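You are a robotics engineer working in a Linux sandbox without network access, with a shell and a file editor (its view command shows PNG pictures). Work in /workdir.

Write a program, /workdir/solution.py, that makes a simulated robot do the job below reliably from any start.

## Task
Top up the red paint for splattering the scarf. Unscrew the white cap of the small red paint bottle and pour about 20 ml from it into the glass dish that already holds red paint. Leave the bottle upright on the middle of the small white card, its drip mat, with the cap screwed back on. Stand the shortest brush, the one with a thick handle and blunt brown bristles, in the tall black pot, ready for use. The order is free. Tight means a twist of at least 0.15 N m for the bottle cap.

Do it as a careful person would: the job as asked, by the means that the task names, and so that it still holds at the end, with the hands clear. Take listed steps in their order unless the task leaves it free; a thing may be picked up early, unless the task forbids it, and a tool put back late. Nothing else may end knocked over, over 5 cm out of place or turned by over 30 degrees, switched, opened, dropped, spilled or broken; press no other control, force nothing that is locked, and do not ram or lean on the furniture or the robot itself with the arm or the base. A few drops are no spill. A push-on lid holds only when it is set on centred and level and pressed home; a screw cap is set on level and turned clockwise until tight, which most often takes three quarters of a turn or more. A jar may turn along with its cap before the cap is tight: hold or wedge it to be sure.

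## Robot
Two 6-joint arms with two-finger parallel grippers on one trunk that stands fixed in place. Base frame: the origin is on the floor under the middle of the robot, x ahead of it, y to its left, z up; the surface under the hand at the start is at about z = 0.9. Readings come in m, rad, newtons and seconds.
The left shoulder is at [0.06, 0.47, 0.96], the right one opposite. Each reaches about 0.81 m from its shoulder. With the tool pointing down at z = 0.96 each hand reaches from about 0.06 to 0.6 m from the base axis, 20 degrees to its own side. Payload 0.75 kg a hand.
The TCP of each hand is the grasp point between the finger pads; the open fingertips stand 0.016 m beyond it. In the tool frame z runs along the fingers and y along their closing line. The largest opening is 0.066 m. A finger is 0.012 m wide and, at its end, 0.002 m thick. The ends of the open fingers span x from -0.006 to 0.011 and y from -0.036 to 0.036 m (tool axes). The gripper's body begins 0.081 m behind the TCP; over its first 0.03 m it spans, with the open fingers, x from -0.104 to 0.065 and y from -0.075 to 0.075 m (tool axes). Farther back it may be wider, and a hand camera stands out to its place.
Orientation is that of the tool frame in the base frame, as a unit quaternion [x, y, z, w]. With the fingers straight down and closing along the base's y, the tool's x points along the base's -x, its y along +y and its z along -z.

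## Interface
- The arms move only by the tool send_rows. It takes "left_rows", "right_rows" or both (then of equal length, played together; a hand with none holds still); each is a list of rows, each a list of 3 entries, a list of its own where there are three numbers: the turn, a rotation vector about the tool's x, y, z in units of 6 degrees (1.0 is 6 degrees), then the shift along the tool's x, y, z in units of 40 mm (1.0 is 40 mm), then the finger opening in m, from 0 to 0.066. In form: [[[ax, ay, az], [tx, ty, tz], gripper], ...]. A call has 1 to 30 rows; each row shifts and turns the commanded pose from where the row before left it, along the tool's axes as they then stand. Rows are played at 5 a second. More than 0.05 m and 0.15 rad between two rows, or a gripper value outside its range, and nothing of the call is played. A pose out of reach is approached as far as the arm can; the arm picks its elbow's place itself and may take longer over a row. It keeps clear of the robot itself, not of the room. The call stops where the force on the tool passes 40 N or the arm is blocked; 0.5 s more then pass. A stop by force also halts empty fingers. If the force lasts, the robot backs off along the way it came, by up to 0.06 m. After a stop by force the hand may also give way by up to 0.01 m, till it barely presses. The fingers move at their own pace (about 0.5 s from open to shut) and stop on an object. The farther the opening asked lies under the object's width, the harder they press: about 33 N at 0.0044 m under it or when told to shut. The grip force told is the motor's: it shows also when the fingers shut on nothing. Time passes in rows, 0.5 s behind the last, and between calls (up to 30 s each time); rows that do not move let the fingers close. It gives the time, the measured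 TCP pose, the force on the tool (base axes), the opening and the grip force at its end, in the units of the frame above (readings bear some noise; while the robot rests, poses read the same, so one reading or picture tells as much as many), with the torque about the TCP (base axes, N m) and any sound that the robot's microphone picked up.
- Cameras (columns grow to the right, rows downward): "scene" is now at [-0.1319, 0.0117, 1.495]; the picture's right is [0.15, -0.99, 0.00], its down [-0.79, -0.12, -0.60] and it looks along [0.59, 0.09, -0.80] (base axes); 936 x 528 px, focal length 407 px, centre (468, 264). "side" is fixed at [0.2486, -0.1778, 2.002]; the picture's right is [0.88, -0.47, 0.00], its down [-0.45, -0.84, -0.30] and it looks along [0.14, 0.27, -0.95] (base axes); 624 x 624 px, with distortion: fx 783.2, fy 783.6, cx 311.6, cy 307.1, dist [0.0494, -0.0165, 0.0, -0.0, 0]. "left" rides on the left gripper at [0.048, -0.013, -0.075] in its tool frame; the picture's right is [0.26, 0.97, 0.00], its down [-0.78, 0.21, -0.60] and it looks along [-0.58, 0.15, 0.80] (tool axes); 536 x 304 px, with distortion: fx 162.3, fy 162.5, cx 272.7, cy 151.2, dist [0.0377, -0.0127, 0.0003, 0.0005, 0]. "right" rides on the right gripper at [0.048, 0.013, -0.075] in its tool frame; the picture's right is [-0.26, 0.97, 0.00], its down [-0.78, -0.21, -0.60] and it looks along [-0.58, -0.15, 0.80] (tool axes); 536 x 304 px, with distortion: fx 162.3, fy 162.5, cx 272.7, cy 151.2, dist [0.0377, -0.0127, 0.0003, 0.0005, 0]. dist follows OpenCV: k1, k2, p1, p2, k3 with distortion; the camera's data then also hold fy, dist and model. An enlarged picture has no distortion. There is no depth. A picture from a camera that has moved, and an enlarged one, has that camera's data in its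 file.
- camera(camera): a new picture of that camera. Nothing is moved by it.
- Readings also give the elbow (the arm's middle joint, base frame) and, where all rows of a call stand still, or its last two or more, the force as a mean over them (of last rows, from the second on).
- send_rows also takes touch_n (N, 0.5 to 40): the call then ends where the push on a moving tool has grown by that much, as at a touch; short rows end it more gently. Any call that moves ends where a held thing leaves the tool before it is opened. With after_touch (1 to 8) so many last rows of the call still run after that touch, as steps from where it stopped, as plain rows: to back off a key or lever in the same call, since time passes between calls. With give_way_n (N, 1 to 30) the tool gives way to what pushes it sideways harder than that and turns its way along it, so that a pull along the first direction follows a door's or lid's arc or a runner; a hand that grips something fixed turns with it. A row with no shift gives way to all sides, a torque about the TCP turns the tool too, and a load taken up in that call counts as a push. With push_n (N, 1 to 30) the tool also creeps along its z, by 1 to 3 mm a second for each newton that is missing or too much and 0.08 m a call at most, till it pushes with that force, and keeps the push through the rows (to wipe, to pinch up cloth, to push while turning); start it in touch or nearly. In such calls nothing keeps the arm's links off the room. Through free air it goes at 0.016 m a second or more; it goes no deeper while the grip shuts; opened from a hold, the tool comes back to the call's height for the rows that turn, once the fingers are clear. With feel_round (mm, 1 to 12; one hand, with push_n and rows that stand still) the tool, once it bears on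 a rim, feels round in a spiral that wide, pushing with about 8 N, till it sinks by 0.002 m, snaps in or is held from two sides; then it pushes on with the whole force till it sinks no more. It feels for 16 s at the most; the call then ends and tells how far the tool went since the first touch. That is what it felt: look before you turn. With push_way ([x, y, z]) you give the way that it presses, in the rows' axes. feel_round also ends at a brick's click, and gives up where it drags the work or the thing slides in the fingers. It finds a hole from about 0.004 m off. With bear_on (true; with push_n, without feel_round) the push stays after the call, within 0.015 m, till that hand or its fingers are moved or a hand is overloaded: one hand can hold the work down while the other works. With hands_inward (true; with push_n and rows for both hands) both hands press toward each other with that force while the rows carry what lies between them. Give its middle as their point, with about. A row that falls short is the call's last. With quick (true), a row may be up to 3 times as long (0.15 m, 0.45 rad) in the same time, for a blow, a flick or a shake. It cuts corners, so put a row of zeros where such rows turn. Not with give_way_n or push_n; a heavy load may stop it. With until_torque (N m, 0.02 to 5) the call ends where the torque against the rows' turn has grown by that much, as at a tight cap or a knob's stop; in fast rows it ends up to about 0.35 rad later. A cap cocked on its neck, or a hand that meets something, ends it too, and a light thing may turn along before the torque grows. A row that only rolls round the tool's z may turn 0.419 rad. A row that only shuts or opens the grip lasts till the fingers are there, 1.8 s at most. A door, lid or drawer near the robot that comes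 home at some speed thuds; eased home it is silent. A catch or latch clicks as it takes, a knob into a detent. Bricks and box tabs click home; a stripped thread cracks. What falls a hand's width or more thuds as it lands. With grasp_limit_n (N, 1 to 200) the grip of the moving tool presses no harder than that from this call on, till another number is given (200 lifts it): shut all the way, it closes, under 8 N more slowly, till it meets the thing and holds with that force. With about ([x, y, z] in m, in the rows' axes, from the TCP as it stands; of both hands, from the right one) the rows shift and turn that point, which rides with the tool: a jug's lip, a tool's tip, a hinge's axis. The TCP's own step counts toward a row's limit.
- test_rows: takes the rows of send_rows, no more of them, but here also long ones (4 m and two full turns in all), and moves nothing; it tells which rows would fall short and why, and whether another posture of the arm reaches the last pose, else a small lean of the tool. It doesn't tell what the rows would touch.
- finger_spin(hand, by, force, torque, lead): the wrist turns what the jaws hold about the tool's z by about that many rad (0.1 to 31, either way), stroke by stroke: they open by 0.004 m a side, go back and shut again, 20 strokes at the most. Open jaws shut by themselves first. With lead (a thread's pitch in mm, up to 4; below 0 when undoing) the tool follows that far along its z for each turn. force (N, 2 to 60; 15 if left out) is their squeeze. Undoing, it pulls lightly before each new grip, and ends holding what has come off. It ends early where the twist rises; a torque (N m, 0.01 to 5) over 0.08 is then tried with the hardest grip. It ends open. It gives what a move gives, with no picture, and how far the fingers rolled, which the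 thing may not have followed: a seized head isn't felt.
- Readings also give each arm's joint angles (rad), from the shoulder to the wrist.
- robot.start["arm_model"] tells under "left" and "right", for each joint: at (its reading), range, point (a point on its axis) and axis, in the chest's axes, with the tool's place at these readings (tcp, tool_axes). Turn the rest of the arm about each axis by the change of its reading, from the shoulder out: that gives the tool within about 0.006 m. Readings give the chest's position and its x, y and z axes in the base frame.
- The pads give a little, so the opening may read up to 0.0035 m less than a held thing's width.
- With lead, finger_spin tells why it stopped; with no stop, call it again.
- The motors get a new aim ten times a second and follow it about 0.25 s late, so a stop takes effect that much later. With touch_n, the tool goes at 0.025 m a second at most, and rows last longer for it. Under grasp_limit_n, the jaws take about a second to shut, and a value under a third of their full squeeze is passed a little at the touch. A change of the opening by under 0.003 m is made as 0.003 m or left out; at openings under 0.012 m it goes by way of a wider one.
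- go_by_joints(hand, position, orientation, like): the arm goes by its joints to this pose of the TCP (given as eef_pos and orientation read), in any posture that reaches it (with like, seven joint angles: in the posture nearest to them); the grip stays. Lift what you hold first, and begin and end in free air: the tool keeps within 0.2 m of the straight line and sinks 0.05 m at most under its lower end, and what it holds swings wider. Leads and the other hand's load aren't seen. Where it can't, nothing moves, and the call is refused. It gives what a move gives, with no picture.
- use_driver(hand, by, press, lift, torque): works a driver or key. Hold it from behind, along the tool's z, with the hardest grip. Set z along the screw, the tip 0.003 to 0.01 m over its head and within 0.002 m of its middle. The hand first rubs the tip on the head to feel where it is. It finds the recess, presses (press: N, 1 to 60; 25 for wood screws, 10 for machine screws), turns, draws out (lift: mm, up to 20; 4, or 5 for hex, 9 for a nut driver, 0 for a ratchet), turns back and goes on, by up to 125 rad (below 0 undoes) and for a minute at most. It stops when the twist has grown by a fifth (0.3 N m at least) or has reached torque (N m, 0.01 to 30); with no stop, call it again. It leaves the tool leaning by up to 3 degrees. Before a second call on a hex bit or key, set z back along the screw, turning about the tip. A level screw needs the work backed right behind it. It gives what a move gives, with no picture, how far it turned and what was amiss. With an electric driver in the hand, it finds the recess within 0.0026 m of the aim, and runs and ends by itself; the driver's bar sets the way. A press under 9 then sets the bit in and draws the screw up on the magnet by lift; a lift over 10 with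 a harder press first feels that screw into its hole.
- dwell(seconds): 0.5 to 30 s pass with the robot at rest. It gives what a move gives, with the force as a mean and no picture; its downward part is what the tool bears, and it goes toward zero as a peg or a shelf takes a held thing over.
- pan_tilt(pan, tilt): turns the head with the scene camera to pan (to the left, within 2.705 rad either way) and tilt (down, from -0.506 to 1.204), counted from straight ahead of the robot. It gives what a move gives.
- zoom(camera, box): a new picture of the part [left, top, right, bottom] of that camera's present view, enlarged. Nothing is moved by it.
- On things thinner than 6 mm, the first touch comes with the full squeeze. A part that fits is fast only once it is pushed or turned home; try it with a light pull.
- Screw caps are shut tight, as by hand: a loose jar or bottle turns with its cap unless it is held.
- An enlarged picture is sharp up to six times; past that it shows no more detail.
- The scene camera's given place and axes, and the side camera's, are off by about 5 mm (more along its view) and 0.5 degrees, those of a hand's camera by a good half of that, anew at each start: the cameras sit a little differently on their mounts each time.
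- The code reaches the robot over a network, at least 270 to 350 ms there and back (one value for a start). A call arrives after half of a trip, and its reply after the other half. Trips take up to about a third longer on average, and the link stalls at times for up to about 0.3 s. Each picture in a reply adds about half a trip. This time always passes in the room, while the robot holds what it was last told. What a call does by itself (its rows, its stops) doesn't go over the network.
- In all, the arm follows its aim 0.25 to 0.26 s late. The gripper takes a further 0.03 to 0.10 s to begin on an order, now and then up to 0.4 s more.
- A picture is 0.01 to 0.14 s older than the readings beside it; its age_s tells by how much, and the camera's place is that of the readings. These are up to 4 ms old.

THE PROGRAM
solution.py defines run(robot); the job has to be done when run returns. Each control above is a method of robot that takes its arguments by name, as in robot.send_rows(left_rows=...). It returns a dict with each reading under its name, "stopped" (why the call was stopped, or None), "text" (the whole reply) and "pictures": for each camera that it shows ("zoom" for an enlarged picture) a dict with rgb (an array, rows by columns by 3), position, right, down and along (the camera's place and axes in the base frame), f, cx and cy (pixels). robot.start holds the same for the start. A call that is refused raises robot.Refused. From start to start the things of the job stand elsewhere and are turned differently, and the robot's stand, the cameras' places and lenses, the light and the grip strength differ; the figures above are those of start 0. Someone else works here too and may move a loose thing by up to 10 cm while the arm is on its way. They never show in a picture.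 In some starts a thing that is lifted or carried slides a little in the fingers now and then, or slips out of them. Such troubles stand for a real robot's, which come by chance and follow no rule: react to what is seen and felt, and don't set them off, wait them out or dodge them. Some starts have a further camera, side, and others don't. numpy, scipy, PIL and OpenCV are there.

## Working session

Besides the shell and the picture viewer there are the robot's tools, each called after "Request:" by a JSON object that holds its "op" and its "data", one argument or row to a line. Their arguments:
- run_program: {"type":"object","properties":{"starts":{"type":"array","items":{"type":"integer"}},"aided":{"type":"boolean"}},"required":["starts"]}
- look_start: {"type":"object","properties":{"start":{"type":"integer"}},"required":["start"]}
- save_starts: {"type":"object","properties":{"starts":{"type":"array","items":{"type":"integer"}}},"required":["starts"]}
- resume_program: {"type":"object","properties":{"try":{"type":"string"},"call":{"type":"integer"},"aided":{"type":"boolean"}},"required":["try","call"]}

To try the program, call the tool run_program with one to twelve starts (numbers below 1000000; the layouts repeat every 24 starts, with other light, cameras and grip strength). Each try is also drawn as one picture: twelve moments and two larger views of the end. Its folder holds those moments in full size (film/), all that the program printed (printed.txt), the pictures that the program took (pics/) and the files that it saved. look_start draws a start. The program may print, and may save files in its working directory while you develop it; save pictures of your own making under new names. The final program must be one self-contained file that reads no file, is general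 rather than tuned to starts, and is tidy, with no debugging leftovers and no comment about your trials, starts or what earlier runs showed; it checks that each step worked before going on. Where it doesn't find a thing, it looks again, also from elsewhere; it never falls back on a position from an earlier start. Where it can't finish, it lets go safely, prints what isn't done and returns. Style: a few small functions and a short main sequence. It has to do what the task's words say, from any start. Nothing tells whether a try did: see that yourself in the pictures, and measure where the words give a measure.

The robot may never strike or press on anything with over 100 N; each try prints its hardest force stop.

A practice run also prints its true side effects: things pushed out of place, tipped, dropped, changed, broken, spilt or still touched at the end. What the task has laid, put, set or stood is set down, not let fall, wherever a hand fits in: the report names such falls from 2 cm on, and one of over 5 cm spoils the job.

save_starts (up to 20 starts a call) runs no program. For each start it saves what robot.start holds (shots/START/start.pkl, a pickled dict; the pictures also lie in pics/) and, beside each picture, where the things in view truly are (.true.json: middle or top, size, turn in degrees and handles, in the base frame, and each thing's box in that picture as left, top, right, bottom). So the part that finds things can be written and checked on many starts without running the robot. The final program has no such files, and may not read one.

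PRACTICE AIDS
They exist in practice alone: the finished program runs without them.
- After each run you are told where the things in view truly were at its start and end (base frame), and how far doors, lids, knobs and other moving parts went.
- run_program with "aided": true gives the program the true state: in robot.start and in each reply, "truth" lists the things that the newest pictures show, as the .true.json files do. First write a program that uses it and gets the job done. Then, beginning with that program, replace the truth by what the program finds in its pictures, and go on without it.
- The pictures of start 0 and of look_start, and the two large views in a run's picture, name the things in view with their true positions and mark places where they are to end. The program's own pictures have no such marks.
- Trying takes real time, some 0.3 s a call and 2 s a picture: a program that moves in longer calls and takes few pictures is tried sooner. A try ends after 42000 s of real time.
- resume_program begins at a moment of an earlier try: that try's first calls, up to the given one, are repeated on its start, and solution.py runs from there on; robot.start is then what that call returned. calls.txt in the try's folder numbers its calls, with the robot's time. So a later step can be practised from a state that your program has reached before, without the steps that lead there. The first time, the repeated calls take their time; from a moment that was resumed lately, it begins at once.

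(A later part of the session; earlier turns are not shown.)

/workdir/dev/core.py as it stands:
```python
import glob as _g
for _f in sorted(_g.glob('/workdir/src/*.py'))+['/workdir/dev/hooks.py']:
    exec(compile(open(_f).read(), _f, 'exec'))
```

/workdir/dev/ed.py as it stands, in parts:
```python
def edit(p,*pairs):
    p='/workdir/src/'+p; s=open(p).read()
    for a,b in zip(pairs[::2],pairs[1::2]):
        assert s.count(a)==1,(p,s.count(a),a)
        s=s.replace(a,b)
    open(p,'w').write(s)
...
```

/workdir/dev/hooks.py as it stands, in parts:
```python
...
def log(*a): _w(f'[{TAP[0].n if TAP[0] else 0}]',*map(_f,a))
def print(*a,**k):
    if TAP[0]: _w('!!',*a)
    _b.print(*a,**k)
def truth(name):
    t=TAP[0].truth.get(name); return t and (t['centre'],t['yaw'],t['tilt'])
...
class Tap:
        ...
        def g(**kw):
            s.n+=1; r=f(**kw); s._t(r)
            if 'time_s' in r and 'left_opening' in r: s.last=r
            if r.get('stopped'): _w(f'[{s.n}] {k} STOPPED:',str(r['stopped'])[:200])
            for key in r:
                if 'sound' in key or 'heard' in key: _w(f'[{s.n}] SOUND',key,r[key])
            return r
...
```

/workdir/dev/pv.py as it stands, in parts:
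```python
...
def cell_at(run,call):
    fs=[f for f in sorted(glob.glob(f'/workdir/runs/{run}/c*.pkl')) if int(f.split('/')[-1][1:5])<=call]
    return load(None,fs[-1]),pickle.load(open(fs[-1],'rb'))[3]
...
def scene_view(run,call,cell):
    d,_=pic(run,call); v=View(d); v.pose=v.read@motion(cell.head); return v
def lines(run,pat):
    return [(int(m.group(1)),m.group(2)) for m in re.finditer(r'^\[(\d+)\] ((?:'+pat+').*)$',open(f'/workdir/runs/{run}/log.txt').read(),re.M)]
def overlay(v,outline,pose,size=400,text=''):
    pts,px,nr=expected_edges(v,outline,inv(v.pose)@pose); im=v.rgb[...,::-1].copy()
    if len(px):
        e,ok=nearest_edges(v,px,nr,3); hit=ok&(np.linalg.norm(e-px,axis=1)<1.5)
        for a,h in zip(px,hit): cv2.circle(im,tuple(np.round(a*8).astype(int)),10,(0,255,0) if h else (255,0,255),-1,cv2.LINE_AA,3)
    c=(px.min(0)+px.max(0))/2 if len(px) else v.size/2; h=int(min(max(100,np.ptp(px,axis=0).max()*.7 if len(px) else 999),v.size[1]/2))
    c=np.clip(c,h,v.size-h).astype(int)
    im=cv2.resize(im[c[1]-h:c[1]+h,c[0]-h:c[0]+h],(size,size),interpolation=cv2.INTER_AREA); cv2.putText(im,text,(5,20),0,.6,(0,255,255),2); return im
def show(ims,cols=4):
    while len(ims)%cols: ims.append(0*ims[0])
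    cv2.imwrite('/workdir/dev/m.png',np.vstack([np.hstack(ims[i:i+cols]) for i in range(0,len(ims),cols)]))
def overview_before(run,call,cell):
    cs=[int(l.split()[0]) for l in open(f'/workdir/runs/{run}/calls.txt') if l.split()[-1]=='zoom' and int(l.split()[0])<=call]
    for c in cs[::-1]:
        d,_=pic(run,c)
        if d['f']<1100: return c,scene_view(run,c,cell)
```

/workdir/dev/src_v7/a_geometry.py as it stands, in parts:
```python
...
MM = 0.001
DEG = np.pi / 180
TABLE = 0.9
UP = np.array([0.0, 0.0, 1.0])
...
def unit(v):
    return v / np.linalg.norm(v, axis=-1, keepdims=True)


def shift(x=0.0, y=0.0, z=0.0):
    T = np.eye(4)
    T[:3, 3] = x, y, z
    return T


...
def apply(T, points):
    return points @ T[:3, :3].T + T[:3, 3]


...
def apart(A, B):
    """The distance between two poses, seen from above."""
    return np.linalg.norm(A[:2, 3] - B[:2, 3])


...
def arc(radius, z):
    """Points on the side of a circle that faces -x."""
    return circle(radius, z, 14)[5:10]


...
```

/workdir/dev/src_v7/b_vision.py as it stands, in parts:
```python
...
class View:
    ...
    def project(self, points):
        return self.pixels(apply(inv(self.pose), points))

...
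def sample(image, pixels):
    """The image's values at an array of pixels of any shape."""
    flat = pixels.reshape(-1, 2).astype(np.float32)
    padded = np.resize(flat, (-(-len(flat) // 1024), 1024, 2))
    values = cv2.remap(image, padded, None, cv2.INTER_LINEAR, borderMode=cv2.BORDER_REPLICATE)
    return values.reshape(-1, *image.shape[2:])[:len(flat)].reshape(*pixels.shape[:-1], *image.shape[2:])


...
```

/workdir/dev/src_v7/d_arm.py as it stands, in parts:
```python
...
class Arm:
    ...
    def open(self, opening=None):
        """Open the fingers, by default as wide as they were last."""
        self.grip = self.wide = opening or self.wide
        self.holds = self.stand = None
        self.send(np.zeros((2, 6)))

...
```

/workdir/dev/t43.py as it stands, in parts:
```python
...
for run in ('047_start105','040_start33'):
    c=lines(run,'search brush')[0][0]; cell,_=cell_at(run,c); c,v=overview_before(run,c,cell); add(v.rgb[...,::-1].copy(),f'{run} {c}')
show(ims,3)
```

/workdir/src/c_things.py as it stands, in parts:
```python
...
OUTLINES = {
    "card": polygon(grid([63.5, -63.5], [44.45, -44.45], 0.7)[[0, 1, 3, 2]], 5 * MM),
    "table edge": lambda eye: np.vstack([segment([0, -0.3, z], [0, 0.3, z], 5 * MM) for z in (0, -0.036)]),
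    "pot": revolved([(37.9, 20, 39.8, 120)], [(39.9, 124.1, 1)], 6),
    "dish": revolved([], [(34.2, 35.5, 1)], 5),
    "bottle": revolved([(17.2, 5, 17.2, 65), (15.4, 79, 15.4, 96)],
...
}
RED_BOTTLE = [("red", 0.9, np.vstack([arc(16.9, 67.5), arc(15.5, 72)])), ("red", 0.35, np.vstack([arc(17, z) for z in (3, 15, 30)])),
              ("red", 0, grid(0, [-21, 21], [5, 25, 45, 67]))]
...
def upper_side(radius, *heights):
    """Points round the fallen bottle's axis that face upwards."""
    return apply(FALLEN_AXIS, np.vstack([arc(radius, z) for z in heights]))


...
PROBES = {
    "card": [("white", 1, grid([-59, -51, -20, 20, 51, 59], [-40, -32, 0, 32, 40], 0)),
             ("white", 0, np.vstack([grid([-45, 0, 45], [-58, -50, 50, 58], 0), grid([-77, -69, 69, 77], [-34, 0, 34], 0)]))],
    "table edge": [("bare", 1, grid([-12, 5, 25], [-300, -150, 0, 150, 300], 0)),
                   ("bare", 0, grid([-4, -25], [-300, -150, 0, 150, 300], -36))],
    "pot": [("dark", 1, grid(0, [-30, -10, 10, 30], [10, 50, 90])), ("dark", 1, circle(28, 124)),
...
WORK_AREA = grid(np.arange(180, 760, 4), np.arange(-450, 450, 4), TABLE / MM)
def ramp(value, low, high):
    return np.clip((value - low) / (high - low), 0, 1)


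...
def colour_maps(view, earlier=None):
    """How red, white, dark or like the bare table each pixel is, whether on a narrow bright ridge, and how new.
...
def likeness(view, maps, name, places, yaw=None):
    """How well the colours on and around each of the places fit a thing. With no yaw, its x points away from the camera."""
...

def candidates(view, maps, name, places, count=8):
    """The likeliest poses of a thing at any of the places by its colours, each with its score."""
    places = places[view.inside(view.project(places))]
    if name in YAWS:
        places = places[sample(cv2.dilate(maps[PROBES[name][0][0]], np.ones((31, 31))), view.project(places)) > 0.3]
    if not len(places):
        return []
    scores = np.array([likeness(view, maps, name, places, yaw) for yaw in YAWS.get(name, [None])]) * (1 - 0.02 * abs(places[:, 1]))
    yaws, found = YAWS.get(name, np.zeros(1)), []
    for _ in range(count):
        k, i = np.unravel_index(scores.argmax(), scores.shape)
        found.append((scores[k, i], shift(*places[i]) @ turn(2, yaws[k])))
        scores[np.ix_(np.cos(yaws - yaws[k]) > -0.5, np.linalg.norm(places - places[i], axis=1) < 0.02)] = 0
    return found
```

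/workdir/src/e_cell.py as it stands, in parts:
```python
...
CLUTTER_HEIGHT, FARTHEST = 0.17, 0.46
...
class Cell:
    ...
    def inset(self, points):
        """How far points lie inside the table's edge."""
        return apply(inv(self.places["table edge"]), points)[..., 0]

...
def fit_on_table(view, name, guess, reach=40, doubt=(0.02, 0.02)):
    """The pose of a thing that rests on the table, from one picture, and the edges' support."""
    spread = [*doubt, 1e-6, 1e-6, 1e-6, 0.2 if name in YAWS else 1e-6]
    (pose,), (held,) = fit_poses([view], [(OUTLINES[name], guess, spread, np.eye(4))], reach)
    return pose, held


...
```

```bash
cd /workdir/dev; cat > t55.py <<'E'
from pv import *
az=np.arange(0,360,2); zs=np.arange(66,0,-1.0); acc=np.zeros((len(zs),len(az),3)); w=np.zeros(len(az))
for run in sorted(p.split('/')[-1] for n in ('040','042') for p in glob.glob(f'/workdir/runs/{n}_start*')):
    t=open(f'/workdir/runs/{run}/log.txt').read()
    for f in sorted(glob.glob(f'/workdir/runs/{run}/c*_place_bottle.pkl'))[:1]+sorted(glob.glob(f'/workdir/runs/{run}/c*_open_bottle.pkl'))[:1]:
        n=int(f.split('/')[-1][1:5]); cell,truth=cell_at(run,n); b=truth['paint bottle']
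        c=[k for k,_ in lines(run,'search bottle') if k>n][:1]
        if not c: continue
        v=scene_view(run,c[0],cell); g,h=fit_on_table(v,'bottle',shift(*b['centre'][:2],TABLE))
        if h<.7: continue
        a=(az+b['yaw'])*DEG; nrm=np.stack([np.cos(a),np.sin(a),0*a],1)
        face=np.clip(nrm@unit((v.pose-g)[:3,3]*[1,1,0])-.5,0,1)**4
        acc+=sample(v.rgb,v.project(g[:3,3]+.0172*nrm+zs[:,None,None]*MM*UP))*face[:,None]; w+=face
im=(acc/(w[:,None]+1e-9)).astype(np.uint8); cv2.imwrite('m.png',cv2.resize(im[...,::-1],(1440,500)))
light=np.log(im+6.); red=ramp(light[...,0]-light[...,1],.55,.95)
for name,half,n in (('narrow',51,5),('wide',77,13)):
    v=[np.mean([red[int(66-z),int((c+d)%360/2)] for d in np.linspace(-half,half,n) for z in (3,15,30)]) for c in range(0,360,10)]
    print(name,np.array(v))
E
python t55.py
```

```text
narrow [0.4  0.4  0.23 0.4  0.35 0.53 0.53 0.5  0.67 0.67 0.65 0.53 0.53 0.4  0.4  0.4  0.4  0.36 0.23 0.36 0.37 0.36 0.32 0.36 0.48 0.48 0.61 0.56 0.48 0.5  0.36 0.37 0.39
 0.26 0.4  0.22]
wide [0.46 0.45 0.4  0.39 0.39 0.46 0.45 0.5  0.49 0.51 0.56 0.5  0.45 0.46 0.45 0.45 0.44 0.42 0.36 0.42 0.44 0.43 0.4  0.42 0.42 0.43 0.41 0.4  0.42 0.43 0.37 0.36 0.45
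 0.39 0.39 0.38]
```

View /workdir/dev/m.png

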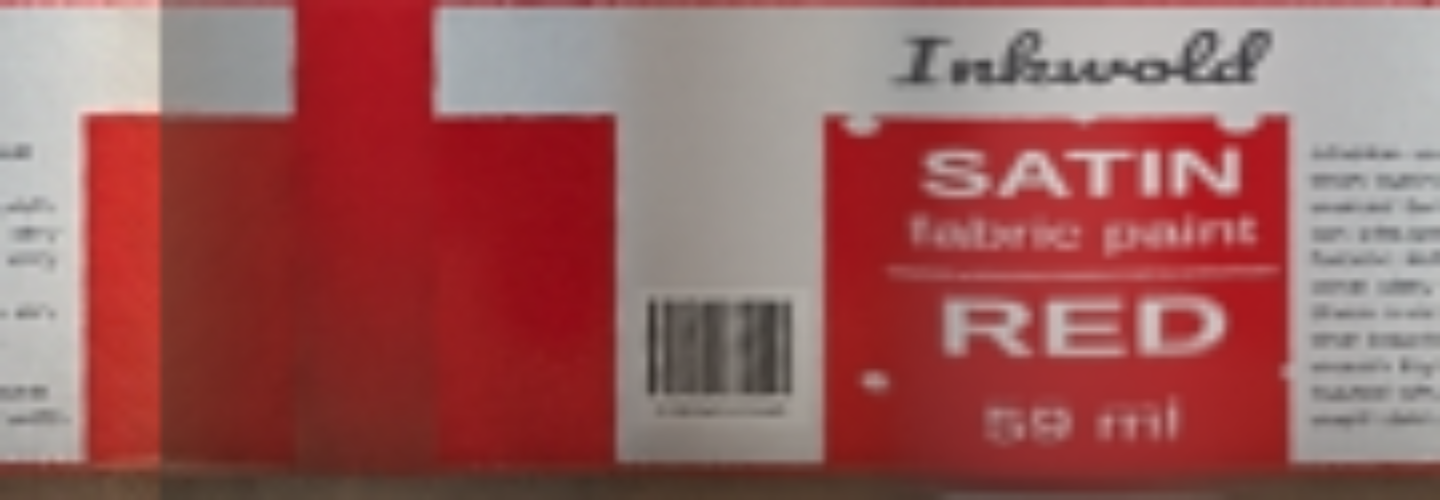

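```bash
cd /workdir/dev; python - <<'E'
from ed import *
edit('c_things.py','''("red", 0.35, np.vstack([arc(17, z) for z in (3, 15, 30)]))''','''("red", 0.25, np.vstack([arc(17, z) for z in (7, 13, 28)]))''')
s=open('t54.py').read(); i=s.index('VAR='); j=s.index('def one'); open('t54.py','w').write(s[:i]+"VAR={'now':old}\n"+s[j:])
E
python t54.py; cat > t56.py <<'E'
"""fallen bottle probes: which of them is weak"""
from pv import *
run='042_start46'; ims=[]
for c,txt in lines(run,'search fallen'):
    m=re.match(r'search ([a-z ]+) ([\d.]+) \[\s*(\S+)\s+(\S+)\s*\]',txt)
    cell,_=cell_at(run,c); oc,v=overview_before(run,c,cell); maps=colour_maps(v)
    A=WORK_AREA[(cell.inset(WORK_AREA)>-.02)&(cell.inset(WORK_AREA)<FARTHEST)]
    cs=candidates(v,maps,'fallen bottle',A,3); s,g=cs[0]; p,h=fit_on_table(scene_view(run,c,cell),'fallen bottle',g)
    print(txt,[round(s,2) for s,_ in cs],h,[(col,sh,round(float(sample(maps[col],v.project(apply(p,q))).mean()),2)) for col,sh,q in PROBES['fallen bottle']])
    ims.append(overlay(v,OUTLINES['fallen bottle'],p,400,str(c)))
show(ims)
E
python t56.py
```

```text
191
now at fit [0.58 0.62 0.69 0.81 0.81 0.81] best [0.7  0.72 0.74 0.74 0.74 0.76] false [0.   0.   0.03 0.04 0.18 0.22]
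search fallen bottle 0.4447 [ 0.6   -0.063] [0.89, 0.77, 0.77] 0.38613861386138615 [('red', 0.8, 0.98), ('white', 0.8, 1.0), ('red', 0, 0.0), ('bare', 0, 0.22), ('red', 0, 0.3)]
search fallen bottle 0.5249 [0.39  0.003] [0.89, 0.86, 0.77] 0.525 [('red', 0.8, 0.98), ('white', 0.8, 1.0), ('red', 0, 0.0), ('bare', 0, 0.24), ('red', 0, 0.12)]
search fallen bottle 0.5058 [ 0.386 -0.007] [0.89, 0.82, 0.77] 0.5 [('red', 0.8, 0.99), ('white', 0.8, 1.0), ('red', 0, 0.0), ('bare', 0, 0.23), ('red', 0, 0.12)]
search fallen bottle 0.5897 [0.372 0.002] [0.96, 0.92, 0.89] 0.27722772277227725 [('red', 0.8, 0.46), ('white', 0.8, 1.0), ('red', 0, 0.0), ('bare', 0, 0.08), ('red', 0, 0.01)]
```

View /workdir/dev/m.png

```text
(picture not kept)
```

```bash
cd /workdir; grep -n '"fallen bottle": \[' -A1 dev/src_v*/c_things.py | cut -c1-220; grep -c "search fallen" runs/*/log.txt | grep -v ":0"; cd dev; cat > t56.py <<'E'
"""fallen bottle probes"""
from pv import *
old=PROBES['fallen bottle']
VAR={'old':old,'new':[("red", 0.9, np.vstack([upper_side(16.9, 67.5), upper_side(15.5, 72)])),("red", 0.25, upper_side(17, 7, 13, 28))]+old[1:]}
ims=[]
for run in sorted(f.split('/')[-2] for f in glob.glob('/workdir/runs/0[34]*/log.txt') if 'search fallen' in open(f).read()):
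  for c,txt in lines(run,'search fallen'):
    m=re.match(r'search ([a-z ]+) ([\d.]+) \[\s*(\S+)\s+(\S+)\s*\]',txt)
    if not m: continue
    try: cell,_=cell_at(run,c); oc,v=overview_before(run,c,cell)
    except Exception as e: print(run,c,repr(e)); continue
    maps=colour_maps(v); at=shift(float(m.group(3)),float(m.group(4)),TABLE)
    A=WORK_AREA[(cell.inset(WORK_AREA)>-.02)&(cell.inset(WORK_AREA)<FARTHEST)]; A=A[np.linalg.norm(A-cell.places['dish'][:3,3],axis=1)>.055]
    print(run,txt)
    for k,pr in VAR.items():
        PROBES['fallen bottle']=pr; cs=candidates(v,maps,'fallen bottle',A,4)
        s,g=min(cs,key=lambda c:apart(c[1],at)>.015); p,h=fit_on_table(v,'fallen bottle',g)
        print('  ',k,[(round(s,2),round(apart(g,at)/MM)) for s,g in cs],round(h,2),likeness(v,maps,'fallen bottle',p[None,:3,3],np.arctan2(p[1,0],p[0,0])))
    ims.append(overlay(v,OUTLINES['fallen bottle'],p,300,f'{run} {c}'))
show(ims,5)
E
python t56.py
```

```text
dev/src_v5/c_things.py:42:    "fallen bottle": [("red", 0.5, grid([19, 22], [-8, 0, 8], 30)), ("red", 0.35, grid([-45, -33, -18], [-11, 0, 11], 30)),
dev/src_v5/c_things.py-43-                      ("white", 0.8, grid([34, 43], [-8, 0, 8], 26)), ("red", 0, grid([-40, -20, 0, 20], [-24, 24], 17))],
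--
dev/src_v6/c_things.py:49:    "fallen bottle": [("red", 0.8, upper_side(16.9, 3)), ("white", 0.8, upper_side(15.4, 85, 94)), ("red", 0, upper_side(15.4, 85, 94)),
dev/src_v6/c_things.py-50-                      ("bare", 0, upper_side(10, 20, 35, 50, 65)), ("red", 0, grid([-40, -20, 0, 20], [-24, 24], 17))],
--
dev/src_v7/c_things.py:49:    "fallen bottle": [("red", 0.8, upper_side(16.9, 3)), ("white", 0.8, upper_side(15.4, 85, 94)), ("red", 0, upper_side(15.4, 85, 94)),
dev/src_v7/c_things.py-50-                      ("bare", 0, upper_side(10, 20, 35, 50, 65)), ("red", 0, grid([-40, -20, 0, 20], [-24, 24], 17))],
runs/035_start19/log.txt:10
runs/036_start19/log.txt:5
runs/042_start46/log.txt:4
035_start19 search fallen bottle 0.365 [ 0.54  -0.113]
   old [(0.87, 303), (0.78, 283), (0.73, 307), (0.73, 21)] 0.56 [0.27]
   new [(0.45, 12), (0.1, 21), (0.08, 32), (0.07, 14)] 0.9 [0.01]
035_start19 search fallen bottle 0.4198 [ 0.54  -0.113]
   old [(0.86, 303), (0.78, 283), (0.74, 21), (0.73, 307)] 0.55 [0.24]
   new [(0.47, 12), (0.1, 21), (0.08, 32), (0.08, 9)] 0.9 [0.01]
035_start19 search fallen bottle 0.4258 [ 0.54  -0.113]
   old [(0.86, 303), (0.79, 283), (0.74, 307), (0.73, 21)] 0.52 [0.28]
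   new [(0.47, 12), (0.1, 21), (0.08, 32), (0.07, 14)] 0.9 [0.01]
035_start19 search fallen bottle 0.373 [ 0.54  -0.113]
   old [(0.86, 303), (0.78, 283), (0.73, 21), (0.73, 307)] 0.51 [0.26]
   new [(0.47, 12), (0.1, 21), (0.08, 32), (0.07, 14)] 0.92 [0.01]
035_start19 search fallen bottle 0.4372 [ 0.54  -0.113]
   old [(0.87, 303), (0.77, 283), (0.74, 21), (0.73, 307)] 0.57 [0.24]
   new [(0.47, 12), (0.1, 21), (0.08, 32), (0.07, 14)] 0.91 [0.01]
035_start19 search fallen bottle 0.3879 [ 0.54  -0.113]
   old [(0.87, 303), (0.79, 283), (0.74, 21), (0.73, 307)] 0.6 [0.24]
   new [(0.46, 12), (0.1, 21), (0.08, 32), (0.07, 14)] 0.9 [0.01]
035_start19 search fallen bottle 0.4131 [ 0.54  -0.113]
   old [(0.86, 303), (0.78, 283), (0.74, 21), (0.73, 307)] 0.62 [0.19]
   new [(0.47, 12), (0.1, 21), (0.08, 32), (0.07, 14)] 0.9 [0.01]
035_start19 search fallen bottle 0.3882 [ 0.54  -0.113]
   old [(0.87, 303), (0.79, 283), (0.74, 21), (0.73, 307)] 0.5 [0.28]
   new [(0.46, 14), (0.12, 9), (0.09, 28), (0.07, 14)] 0.9 [0.01]
035_start19 search fallen bottle 0.4055 [ 0.542 -0.114]
   old [(0.86, 304), (0.78, 284), (0.74, 18), (0.73, 308)] 0.53 [0.3]
   new [(0.46, 16), (0.13, 8), (0.09, 30), (0.07, 13)] 0.91 [0.01]
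035_start19 search fallen bottle 0.4029 [ 0.54  -0.113]
   old [(0.86, 303), (0.79, 283), (0.73, 307), (0.73, 21)] 0.58 [0.52]
   new [(0.46, 12), (0.1, 21), (0.08, 32), (0.07, 14)] 0.89 [0.01]
036_start19 search fallen bottle 0.3403 [ 0.54  -0.113]
   old [(0.87, 303), (0.78, 283), (0.73, 307), (0.72, 21)] 0.5 [0.45]
   new [(0.46, 12), (0.1, 21), (0.08, 32), (0.07, 14)] 0.91 [0.01]
036_start19 search fallen bottle 0.3653 [ 0.54  -0.113]
   old [(0.87, 303), (0.79, 283), (0.74, 21), (0.73, 307)] 0.51 [0.28]
   new [(0.47, 12), (0.11, 21), (0.08, 32), (0.07, 9)] 0.91 [0.01]
036_start19 search fallen bottle 0.341 [ 0.54  -0.113]
   old [(0.87, 303), (0.78, 283), (0.74, 21), (0.73, 307)] 0.58 [0.39]
   new [(0.47, 12), (0.1, 21), (0.08, 32), (0.08, 14)] 0.9 [0.01]
036_start19 search fallen bottle 0.535 [ 0.56  -0.125]
   old [(0.86, 315), (0.78, 295), (0.74, 4), (0.73, 321)] 0.91 [0.74]
   new [(0.48, 35), (0.1, 32), (0.08, 53), (0.07, 26)] 0.91 [0.01]
036_start19 search fallen bottle 0.4306 [ 0.346 -0.149]
   old [(0.89, 4), (0.86, 395), (0.78, 382), (0.73, 388)] 0.94 [0.85]
   new [(0.47, 30), (0.26, 4), (0.05, 22), (0.03, 48)] 0.94 [0.26]
042_start46 search fallen bottle 0.4447 [ 0.6   -0.063]
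   old [(0.89, 197), (0.77, 4), (0.7, 218), (0.68, 181)] 0.93 [0.79]
   new [(0.42, 30), (0.32, 55), (0.21, 1), (0.18, 52)] 0.94 [0.2]
042_start46 search fallen bottle 0.5249 [0.39  0.003]
   old [(0.89, 237), (0.86, 6), (0.7, 243), (0.68, 239)] 0.95 [0.71]
   new [(0.54, 29), (0.34, 4), (0.1, 38), (0.03, 23)] 0.94 [0.29]
042_start46 search fallen bottle 0.5058 [ 0.386 -0.007]
   old [(0.88, 246), (0.82, 6), (0.7, 252), (0.68, 248)] 0.97 [0.68]
   new [(0.6, 32), (0.34, 2), (0.06, 24), (0.04, 22)] 0.97 [0.27]
042_start46 search fallen bottle 0.5897 [0.372 0.002]
   old [(0.96, 85), (0.92, 63), (0.89, 253), (0.85, 27)] 0.53 [0.12]
   new [(0.81, 4), (0.73, 22), (0.28, 25), (0.17, 8)] 0.93 [0.64]
```

View /workdir/dev/m.png

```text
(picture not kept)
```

```bash
cd /workdir/dev; python - <<'E'
from ed import *
edit('c_things.py','name, places, count=8):','name, places, count=12):')
E
cd ..; python dev/build.py; python -c "import solution"; sed -n '/^def search/,/^def find_clutter/p' src/e_cell.py
```

```text
def search(cell, view, maps, name, enlarge):
    """Note a thing's shape and place, if a picture shows it by its colours and its outline. Tells whether it does."""
    places = WORK_AREA[(cell.inset(WORK_AREA) > -0.02) & (cell.inset(WORK_AREA) < FARTHEST)]
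    if name == "bottle" and "dish" in cell.places:
        places = places[np.linalg.norm(places - cell.places["dish"][:3, 3], axis=1) > 0.055]
    guesses = [(score * odds, shape, guess) for shape, odds in GUISES.get(name, {name: 1}).items()
               for score, guess in candidates(view, maps, shape, places)]
    best, seen, near = 0.33, None, view
    for score, shape, guess in sorted(guesses, key=first_item, reverse=True):
        if score > best:
            if enlarge and (seen is None or apart(guess, seen) > 0.03):
                seen, near = guess, close_up(cell, name, guess)
            place, held = fit_on_table(near, shape, guess)
            yaw = np.arctan2(place[1, 0], place[0, 0]) if shape in YAWS else None
            AGAIN.append((shape, score, held, likeness(view, maps, shape, place[None, :3, 3], yaw)[0]))  #D
            if score * held > best and likeness(view, maps, shape, place[None, :3, 3], yaw)[0] > score / 4:
                best, cell.shapes[name], cell.places[name] = score * held, shape, place
    log("search", cell.looks(name), best, cell.places[name][:2, 3] if best > 0.33 else None, again())  #D
    return best > 0.33


def find_clutter(cell, view, maps):
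```

Request:
{"op": "run_program", "data": {
  "starts": [114,115,116,117,118,119,120,121,122,123,128,129]
}}

```text
start 114: the program ran to its end; ended at 1037 s after 570 calls; force stops 0; side effects: none; picture: runs/049_start114/film.png
truly, at the start (base frame, m): paint bottle middle [0.501, 0.0, 0.948], turned -90.0 degrees; red paint dish middle [0.392, 0.15, 0.918], turned 113.0 degrees; blank gift card middle [0.425, 0.01, 0.9], turned 0.0 degrees; stencil brush middle [0.306, -0.052, 0.907], turned 90.0 degrees; brush pot middle [0.478, -0.153, 0.962], turned 17.0 degrees
truly, at the end (base frame, m): paint bottle middle [0.424, 0.01, 0.948], turned -50.0 degrees; red paint dish middle [0.392, 0.15, 0.918], turned 113.0 degrees; blank gift card middle [0.425, 0.01, 0.9], turned 0.0 degrees; stencil brush middle [0.486, -0.144, 0.979], turned 52.0 degrees; brush pot middle [0.478, -0.153, 0.962], turned 17.0 degrees
The job is done.

start 115: the program ran to its end; ended at 960 s after 570 calls; force stops 0; side effects: none; picture: runs/049_start115/film.png
truly, at the start (base frame, m): paint bottle middle [0.501, -0.05, 0.948], turned -90.0 degrees; red paint dish middle [0.504, 0.139, 0.918], turned -167.0 degrees; blank gift card middle [0.425, -0.04, 0.9], turned 0.0 degrees; stencil brush middle [0.405, -0.264, 0.907], turned -56.0 degrees; brush pot middle [0.589, -0.057, 0.962], turned -89.0 degrees; bottle cap middle [0.502, -0.05, 0.988], turned -90.0 degrees
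truly, at the end (base frame, m): paint bottle middle [0.422, -0.04, 0.948], turned 25.0 degrees; red paint dish middle [0.504, 0.139, 0.918], turned -167.0 degrees; blank gift card middle [0.425, -0.04, 0.9], turned 0.0 degrees; stencil brush middle [0.595, -0.058, 0.976], turned 23.0 degrees; brush pot middle [0.589, -0.057, 0.962], turned -89.0 degrees
The job is done.

start 116: the program ran to its end; ended at 1039 s after 553 calls; force stops 0; side effects: none; picture: runs/049_start116/film.png
truly, at the start (base frame, m): paint bottle middle [0.551, -0.15, 0.948], turned -90.0 degrees; red paint dish middle [0.471, 0.089, 0.918], turned 86.0 degrees; blank gift card middle [0.475, -0.14, 0.9], turned 0.0 degrees; stencil brush middle [0.406, -0.352, 0.907], turned -90.0 degrees; brush pot middle [0.495, -0.258, 0.962], turned -4.0 degrees; bottle cap middle [0.552, -0.15, 0.988], turned -90.0 degrees
truly, at the end (base frame, m): paint bottle middle [0.474, -0.14, 0.948], turned -70.0 degrees; red paint dish middle [0.471, 0.089, 0.918], turned 86.0 degrees; blank gift card middle [0.475, -0.14, 0.9], turned 0.0 degrees; stencil brush middle [0.511, -0.333, 0.979], turned 40.0 degrees; brush pot middle [0.502, -0.34, 0.962], turned -3.0 degrees
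prepare: the calibration does not agree with the pictures
The job is done.

start 117: the program ran to its end; ended at 1187 s after 679 calls; force stops 0; side effects: none; picture: runs/049_start117/film.png
truly, at the start (base frame, m): paint bottle middle [0.551, -0.05, 0.948], turned -90.0 degrees; red paint dish middle [0.581, 0.053, 0.918], turned 147.0 degrees; blank gift card middle [0.475, -0.04, 0.9], turned 0.0 degrees; stencil brush middle [0.345, -0.165, 0.907], turned -52.0 degrees; brush pot middle [0.649, -0.083, 0.962], turned 124.0 degrees
truly, at the end (base frame, m): paint bottle middle [0.473, -0.041, 0.948], turned -106.0 degrees; red paint dish middle [0.581, 0.053, 0.918], turned 148.0 degrees; blank gift card middle [0.475, -0.04, 0.9], turned 0.0 degrees; stencil brush middle [0.634, -0.093, 0.981], turned -151.0 degrees; brush pot middle [0.649, -0.083, 0.962], turned 125.0 degrees
stand_brush: the right arm was stopped (stopped in row 13 (right hand): the held thing left the tool; the commanded pose is now the measured one)
The job is done.

start 118: the program ran to its end; ended at 909 s after 520 calls; force stops 0; side effects: none; picture: runs/049_start118/film.png
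truly, at the start (base frame, m): paint bottle middle [0.551, -0.1, 0.948], turned -90.0 degrees; red paint dish middle [0.541, 0.099, 0.918], turned -80.0 degrees; blank gift card middle [0.475, -0.09, 0.9], turned 0.0 degrees; stencil brush middle [0.482, -0.237, 0.907], turned -98.0 degrees; brush pot middle [0.575, -0.197, 0.962], turned 75.0 degrees
truly, at the end (base frame, m): paint bottle middle [0.474, -0.091, 0.948], turned 22.0 degrees; red paint dish middle [0.541, 0.099, 0.918], turned -80.0 degrees; blank gift card middle [0.475, -0.09, 0.9], turned 0.0 degrees; stencil brush middle [0.59, -0.182, 0.981], turned 45.0 degrees; brush pot middle [0.575, -0.197, 0.962], turned 75.0 degrees
The job is done.

start 119: the program ran to its end; ended at 991 s after 550 calls; force stops 0; side effects: none; picture: runs/049_start119/film.png
truly, at the start (base frame, m): paint bottle middle [0.501, -0.1, 0.948], turned -90.0 degrees; red paint dish middle [0.449, 0.143, 0.918], turned -40.0 degrees; blank gift card middle [0.425, -0.09, 0.9], turned 0.0 degrees; stencil brush middle [0.303, -0.118, 0.907], turned -76.0 degrees; brush pot middle [0.516, -0.207, 0.962], turned 133.0 degrees; bottle cap middle [0.502, -0.1, 0.988], turned -90.0 degrees
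truly, at the end (base frame, m): paint bottle middle [0.425, -0.09, 0.948], turned -17.0 degrees; red paint dish middle [0.449, 0.143, 0.918], turned -40.0 degrees; blank gift card middle [0.425, -0.09, 0.9], turned 0.0 degrees; stencil brush middle [0.525, -0.196, 0.98], turned 52.0 degrees; brush pot middle [0.516, -0.207, 0.962], turned 133.0 degrees
The job is done.

start 120: the program ran to its end; ended at 1457 s after 799 calls; force stops 1, the hardest at 40 N; side effects: none; picture: runs/049_start120/film.png
truly, at the start (base frame, m): paint bottle middle [0.501, 0.1, 0.948], turned -90.0 degrees; red paint dish middle [0.494, 0.255, 0.918], turned 154.0 degrees; blank gift card middle [0.425, 0.11, 0.9], turned 0.0 degrees; stencil brush middle [0.272, 0.103, 0.907], turned 101.0 degrees; brush pot middle [0.448, -0.097, 0.962], turned -63.0 degrees; bottle cap middle [0.502, 0.1, 0.988], turned -90.0 degrees
truly, at the end (base frame, m): paint bottle middle [0.424, 0.108, 0.948], turned -83.0 degrees; red paint dish middle [0.494, 0.255, 0.918], turned 154.0 degrees; blank gift card middle [0.426, 0.11, 0.9], turned 0.0 degrees; stencil brush middle [0.45, -0.084, 0.98], turned 74.0 degrees; brush pot middle [0.448, -0.097, 0.962], turned -63.0 degrees
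pour: the bottle does not stand where it was put
place_bottle: the bottle is not on the middle of the card
The job is done.

start 121: the program ran to its end; ended at 1030 s after 589 calls; force stops 0; side effects: none; picture: runs/049_start121/film.png
truly, at the start (base frame, m): paint bottle middle [0.501, -0.1, 0.948], turned -90.0 degrees; red paint dish middle [0.369, 0.02, 0.918], turned -17.0 degrees; blank gift card middle [0.425, -0.09, 0.9], turned 0.0 degrees; stencil brush middle [0.336, -0.234, 0.907], turned -80.0 degrees; brush pot middle [0.443, -0.308, 0.962], turned 169.0 degrees; bottle cap middle [0.502, -0.1, 0.988], turned -90.0 degrees
truly, at the end (base frame, m): paint bottle middle [0.424, -0.091, 0.948], turned -107.0 degrees; red paint dish middle [0.369, 0.02, 0.918], turned -17.0 degrees; blank gift card middle [0.425, -0.09, 0.9], turned 0.0 degrees; stencil brush middle [0.456, -0.314, 0.98], turned -20.0 degrees; brush pot middle [0.443, -0.308, 0.962], turned 169.0 degrees
stand_brush: the right arm was stopped (stopped in row 9 (right hand): the held thing left the tool; the commanded pose is now the measured one)
The job is done.

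start 122: the program ran to its end; ended at 1002 s after 537 calls; force stops 0; side effects: none; picture: runs/049_start122/film.png
truly, at the start (base frame, m): paint bottle middle [0.501, 0.0, 0.948], turned -90.0 degrees; red paint dish middle [0.442, 0.129, 0.918], turned -6.0 degrees; blank gift card middle [0.425, 0.01, 0.9], turned 0.0 degrees; stencil brush middle [0.307, 0.02, 0.907], turned -57.0 degrees; brush pot middle [0.452, -0.152, 0.962], turned -10.0 degrees
truly, at the end (base frame, m): paint bottle middle [0.422, 0.01, 0.948], turned -135.0 degrees; red paint dish middle [0.442, 0.129, 0.918], turned -6.0 degrees; blank gift card middle [0.425, 0.01, 0.9], turned 0.0 degrees; stencil brush middle [0.465, -0.146, 0.979], turned 13.0 degrees; brush pot middle [0.452, -0.152, 0.962], turned -10.0 degrees
stand_brush: the brush is not where it was
The job is done.

start 123: the program ran to its end; ended at 961 s after 525 calls; force stops 0; side effects: none; picture: runs/049_start123/film.png
truly, at the start (base frame, m): paint bottle middle [0.501, 0.1, 0.948], turned -90.0 degrees; red paint dish middle [0.508, 0.249, 0.918], turned 75.0 degrees; blank gift card middle [0.425, 0.11, 0.9], turned 0.0 degrees; stencil brush middle [0.385, -0.101, 0.907], turned 84.0 degrees; brush pot middle [0.485, -0.062, 0.962], turned 82.0 degrees; bottle cap middle [0.502, 0.1, 0.988], turned -90.0 degrees
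truly, at the end (base frame, m): paint bottle middle [0.425, 0.11, 0.948], turned -123.0 degrees; red paint dish middle [0.508, 0.249, 0.918], turned 75.0 degrees; blank gift card middle [0.425, 0.11, 0.9], turned 0.0 degrees; stencil brush middle [0.497, -0.059, 0.979], turned 12.0 degrees; brush pot middle [0.485, -0.062, 0.962], turned 82.0 degrees
The job is done.

start 128: the program ran to its end; ended at 922 s after 525 calls; force stops 0; side effects: none; picture: runs/049_start128/film.png
truly, at the start (base frame, m): paint bottle middle [0.501, 0.0, 0.948], turned -90.0 degrees; red paint dish middle [0.492, 0.179, 0.918], turned -104.0 degrees; blank gift card middle [0.425, 0.01, 0.9], turned 0.0 degrees; stencil brush middle [0.324, -0.17, 0.907], turned -162.0 degrees; brush pot middle [0.494, -0.13, 0.962], turned -163.0 degrees
truly, at the end (base frame, m): paint bottle middle [0.426, 0.01, 0.948], turned -94.0 degrees; red paint dish middle [0.492, 0.179, 0.918], turned -104.0 degrees; blank gift card middle [0.425, 0.01, 0.9], turned 0.0 degrees; stencil brush middle [0.507, -0.129, 0.979], turned 13.0 degrees; brush pot middle [0.494, -0.13, 0.962], turned -162.0 degrees
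The job is done.

start 129: the program ran to its end; ended at 870 s after 473 calls; force stops 0; side effects: none; picture: runs/049_start129/film.png
truly, at the start (base frame, m): paint bottle middle [0.601, -0.15, 0.948], turned -90.0 degrees; red paint dish middle [0.568, 0.05, 0.918], turned -84.0 degrees; blank gift card middle [0.525, -0.14, 0.9], turned 0.0 degrees; stencil brush middle [0.529, -0.193, 0.907], turned -177.0 degrees; brush pot middle [0.583, -0.344, 0.962], turned 6.0 degrees; bottle cap middle [0.602, -0.15, 0.988], turned -90.0 degrees
truly, at the end (base frame, m): paint bottle middle [0.525, -0.139, 0.948], turned -95.0 degrees; red paint dish middle [0.568, 0.05, 0.918], turned -84.0 degrees; blank gift card middle [0.525, -0.14, 0.9], turned 0.0 degrees; stencil brush middle [0.598, -0.342, 0.98], turned 0.0 degrees; brush pot middle [0.583, -0.344, 0.962], turned 6.0 degrees
The job is done.
```

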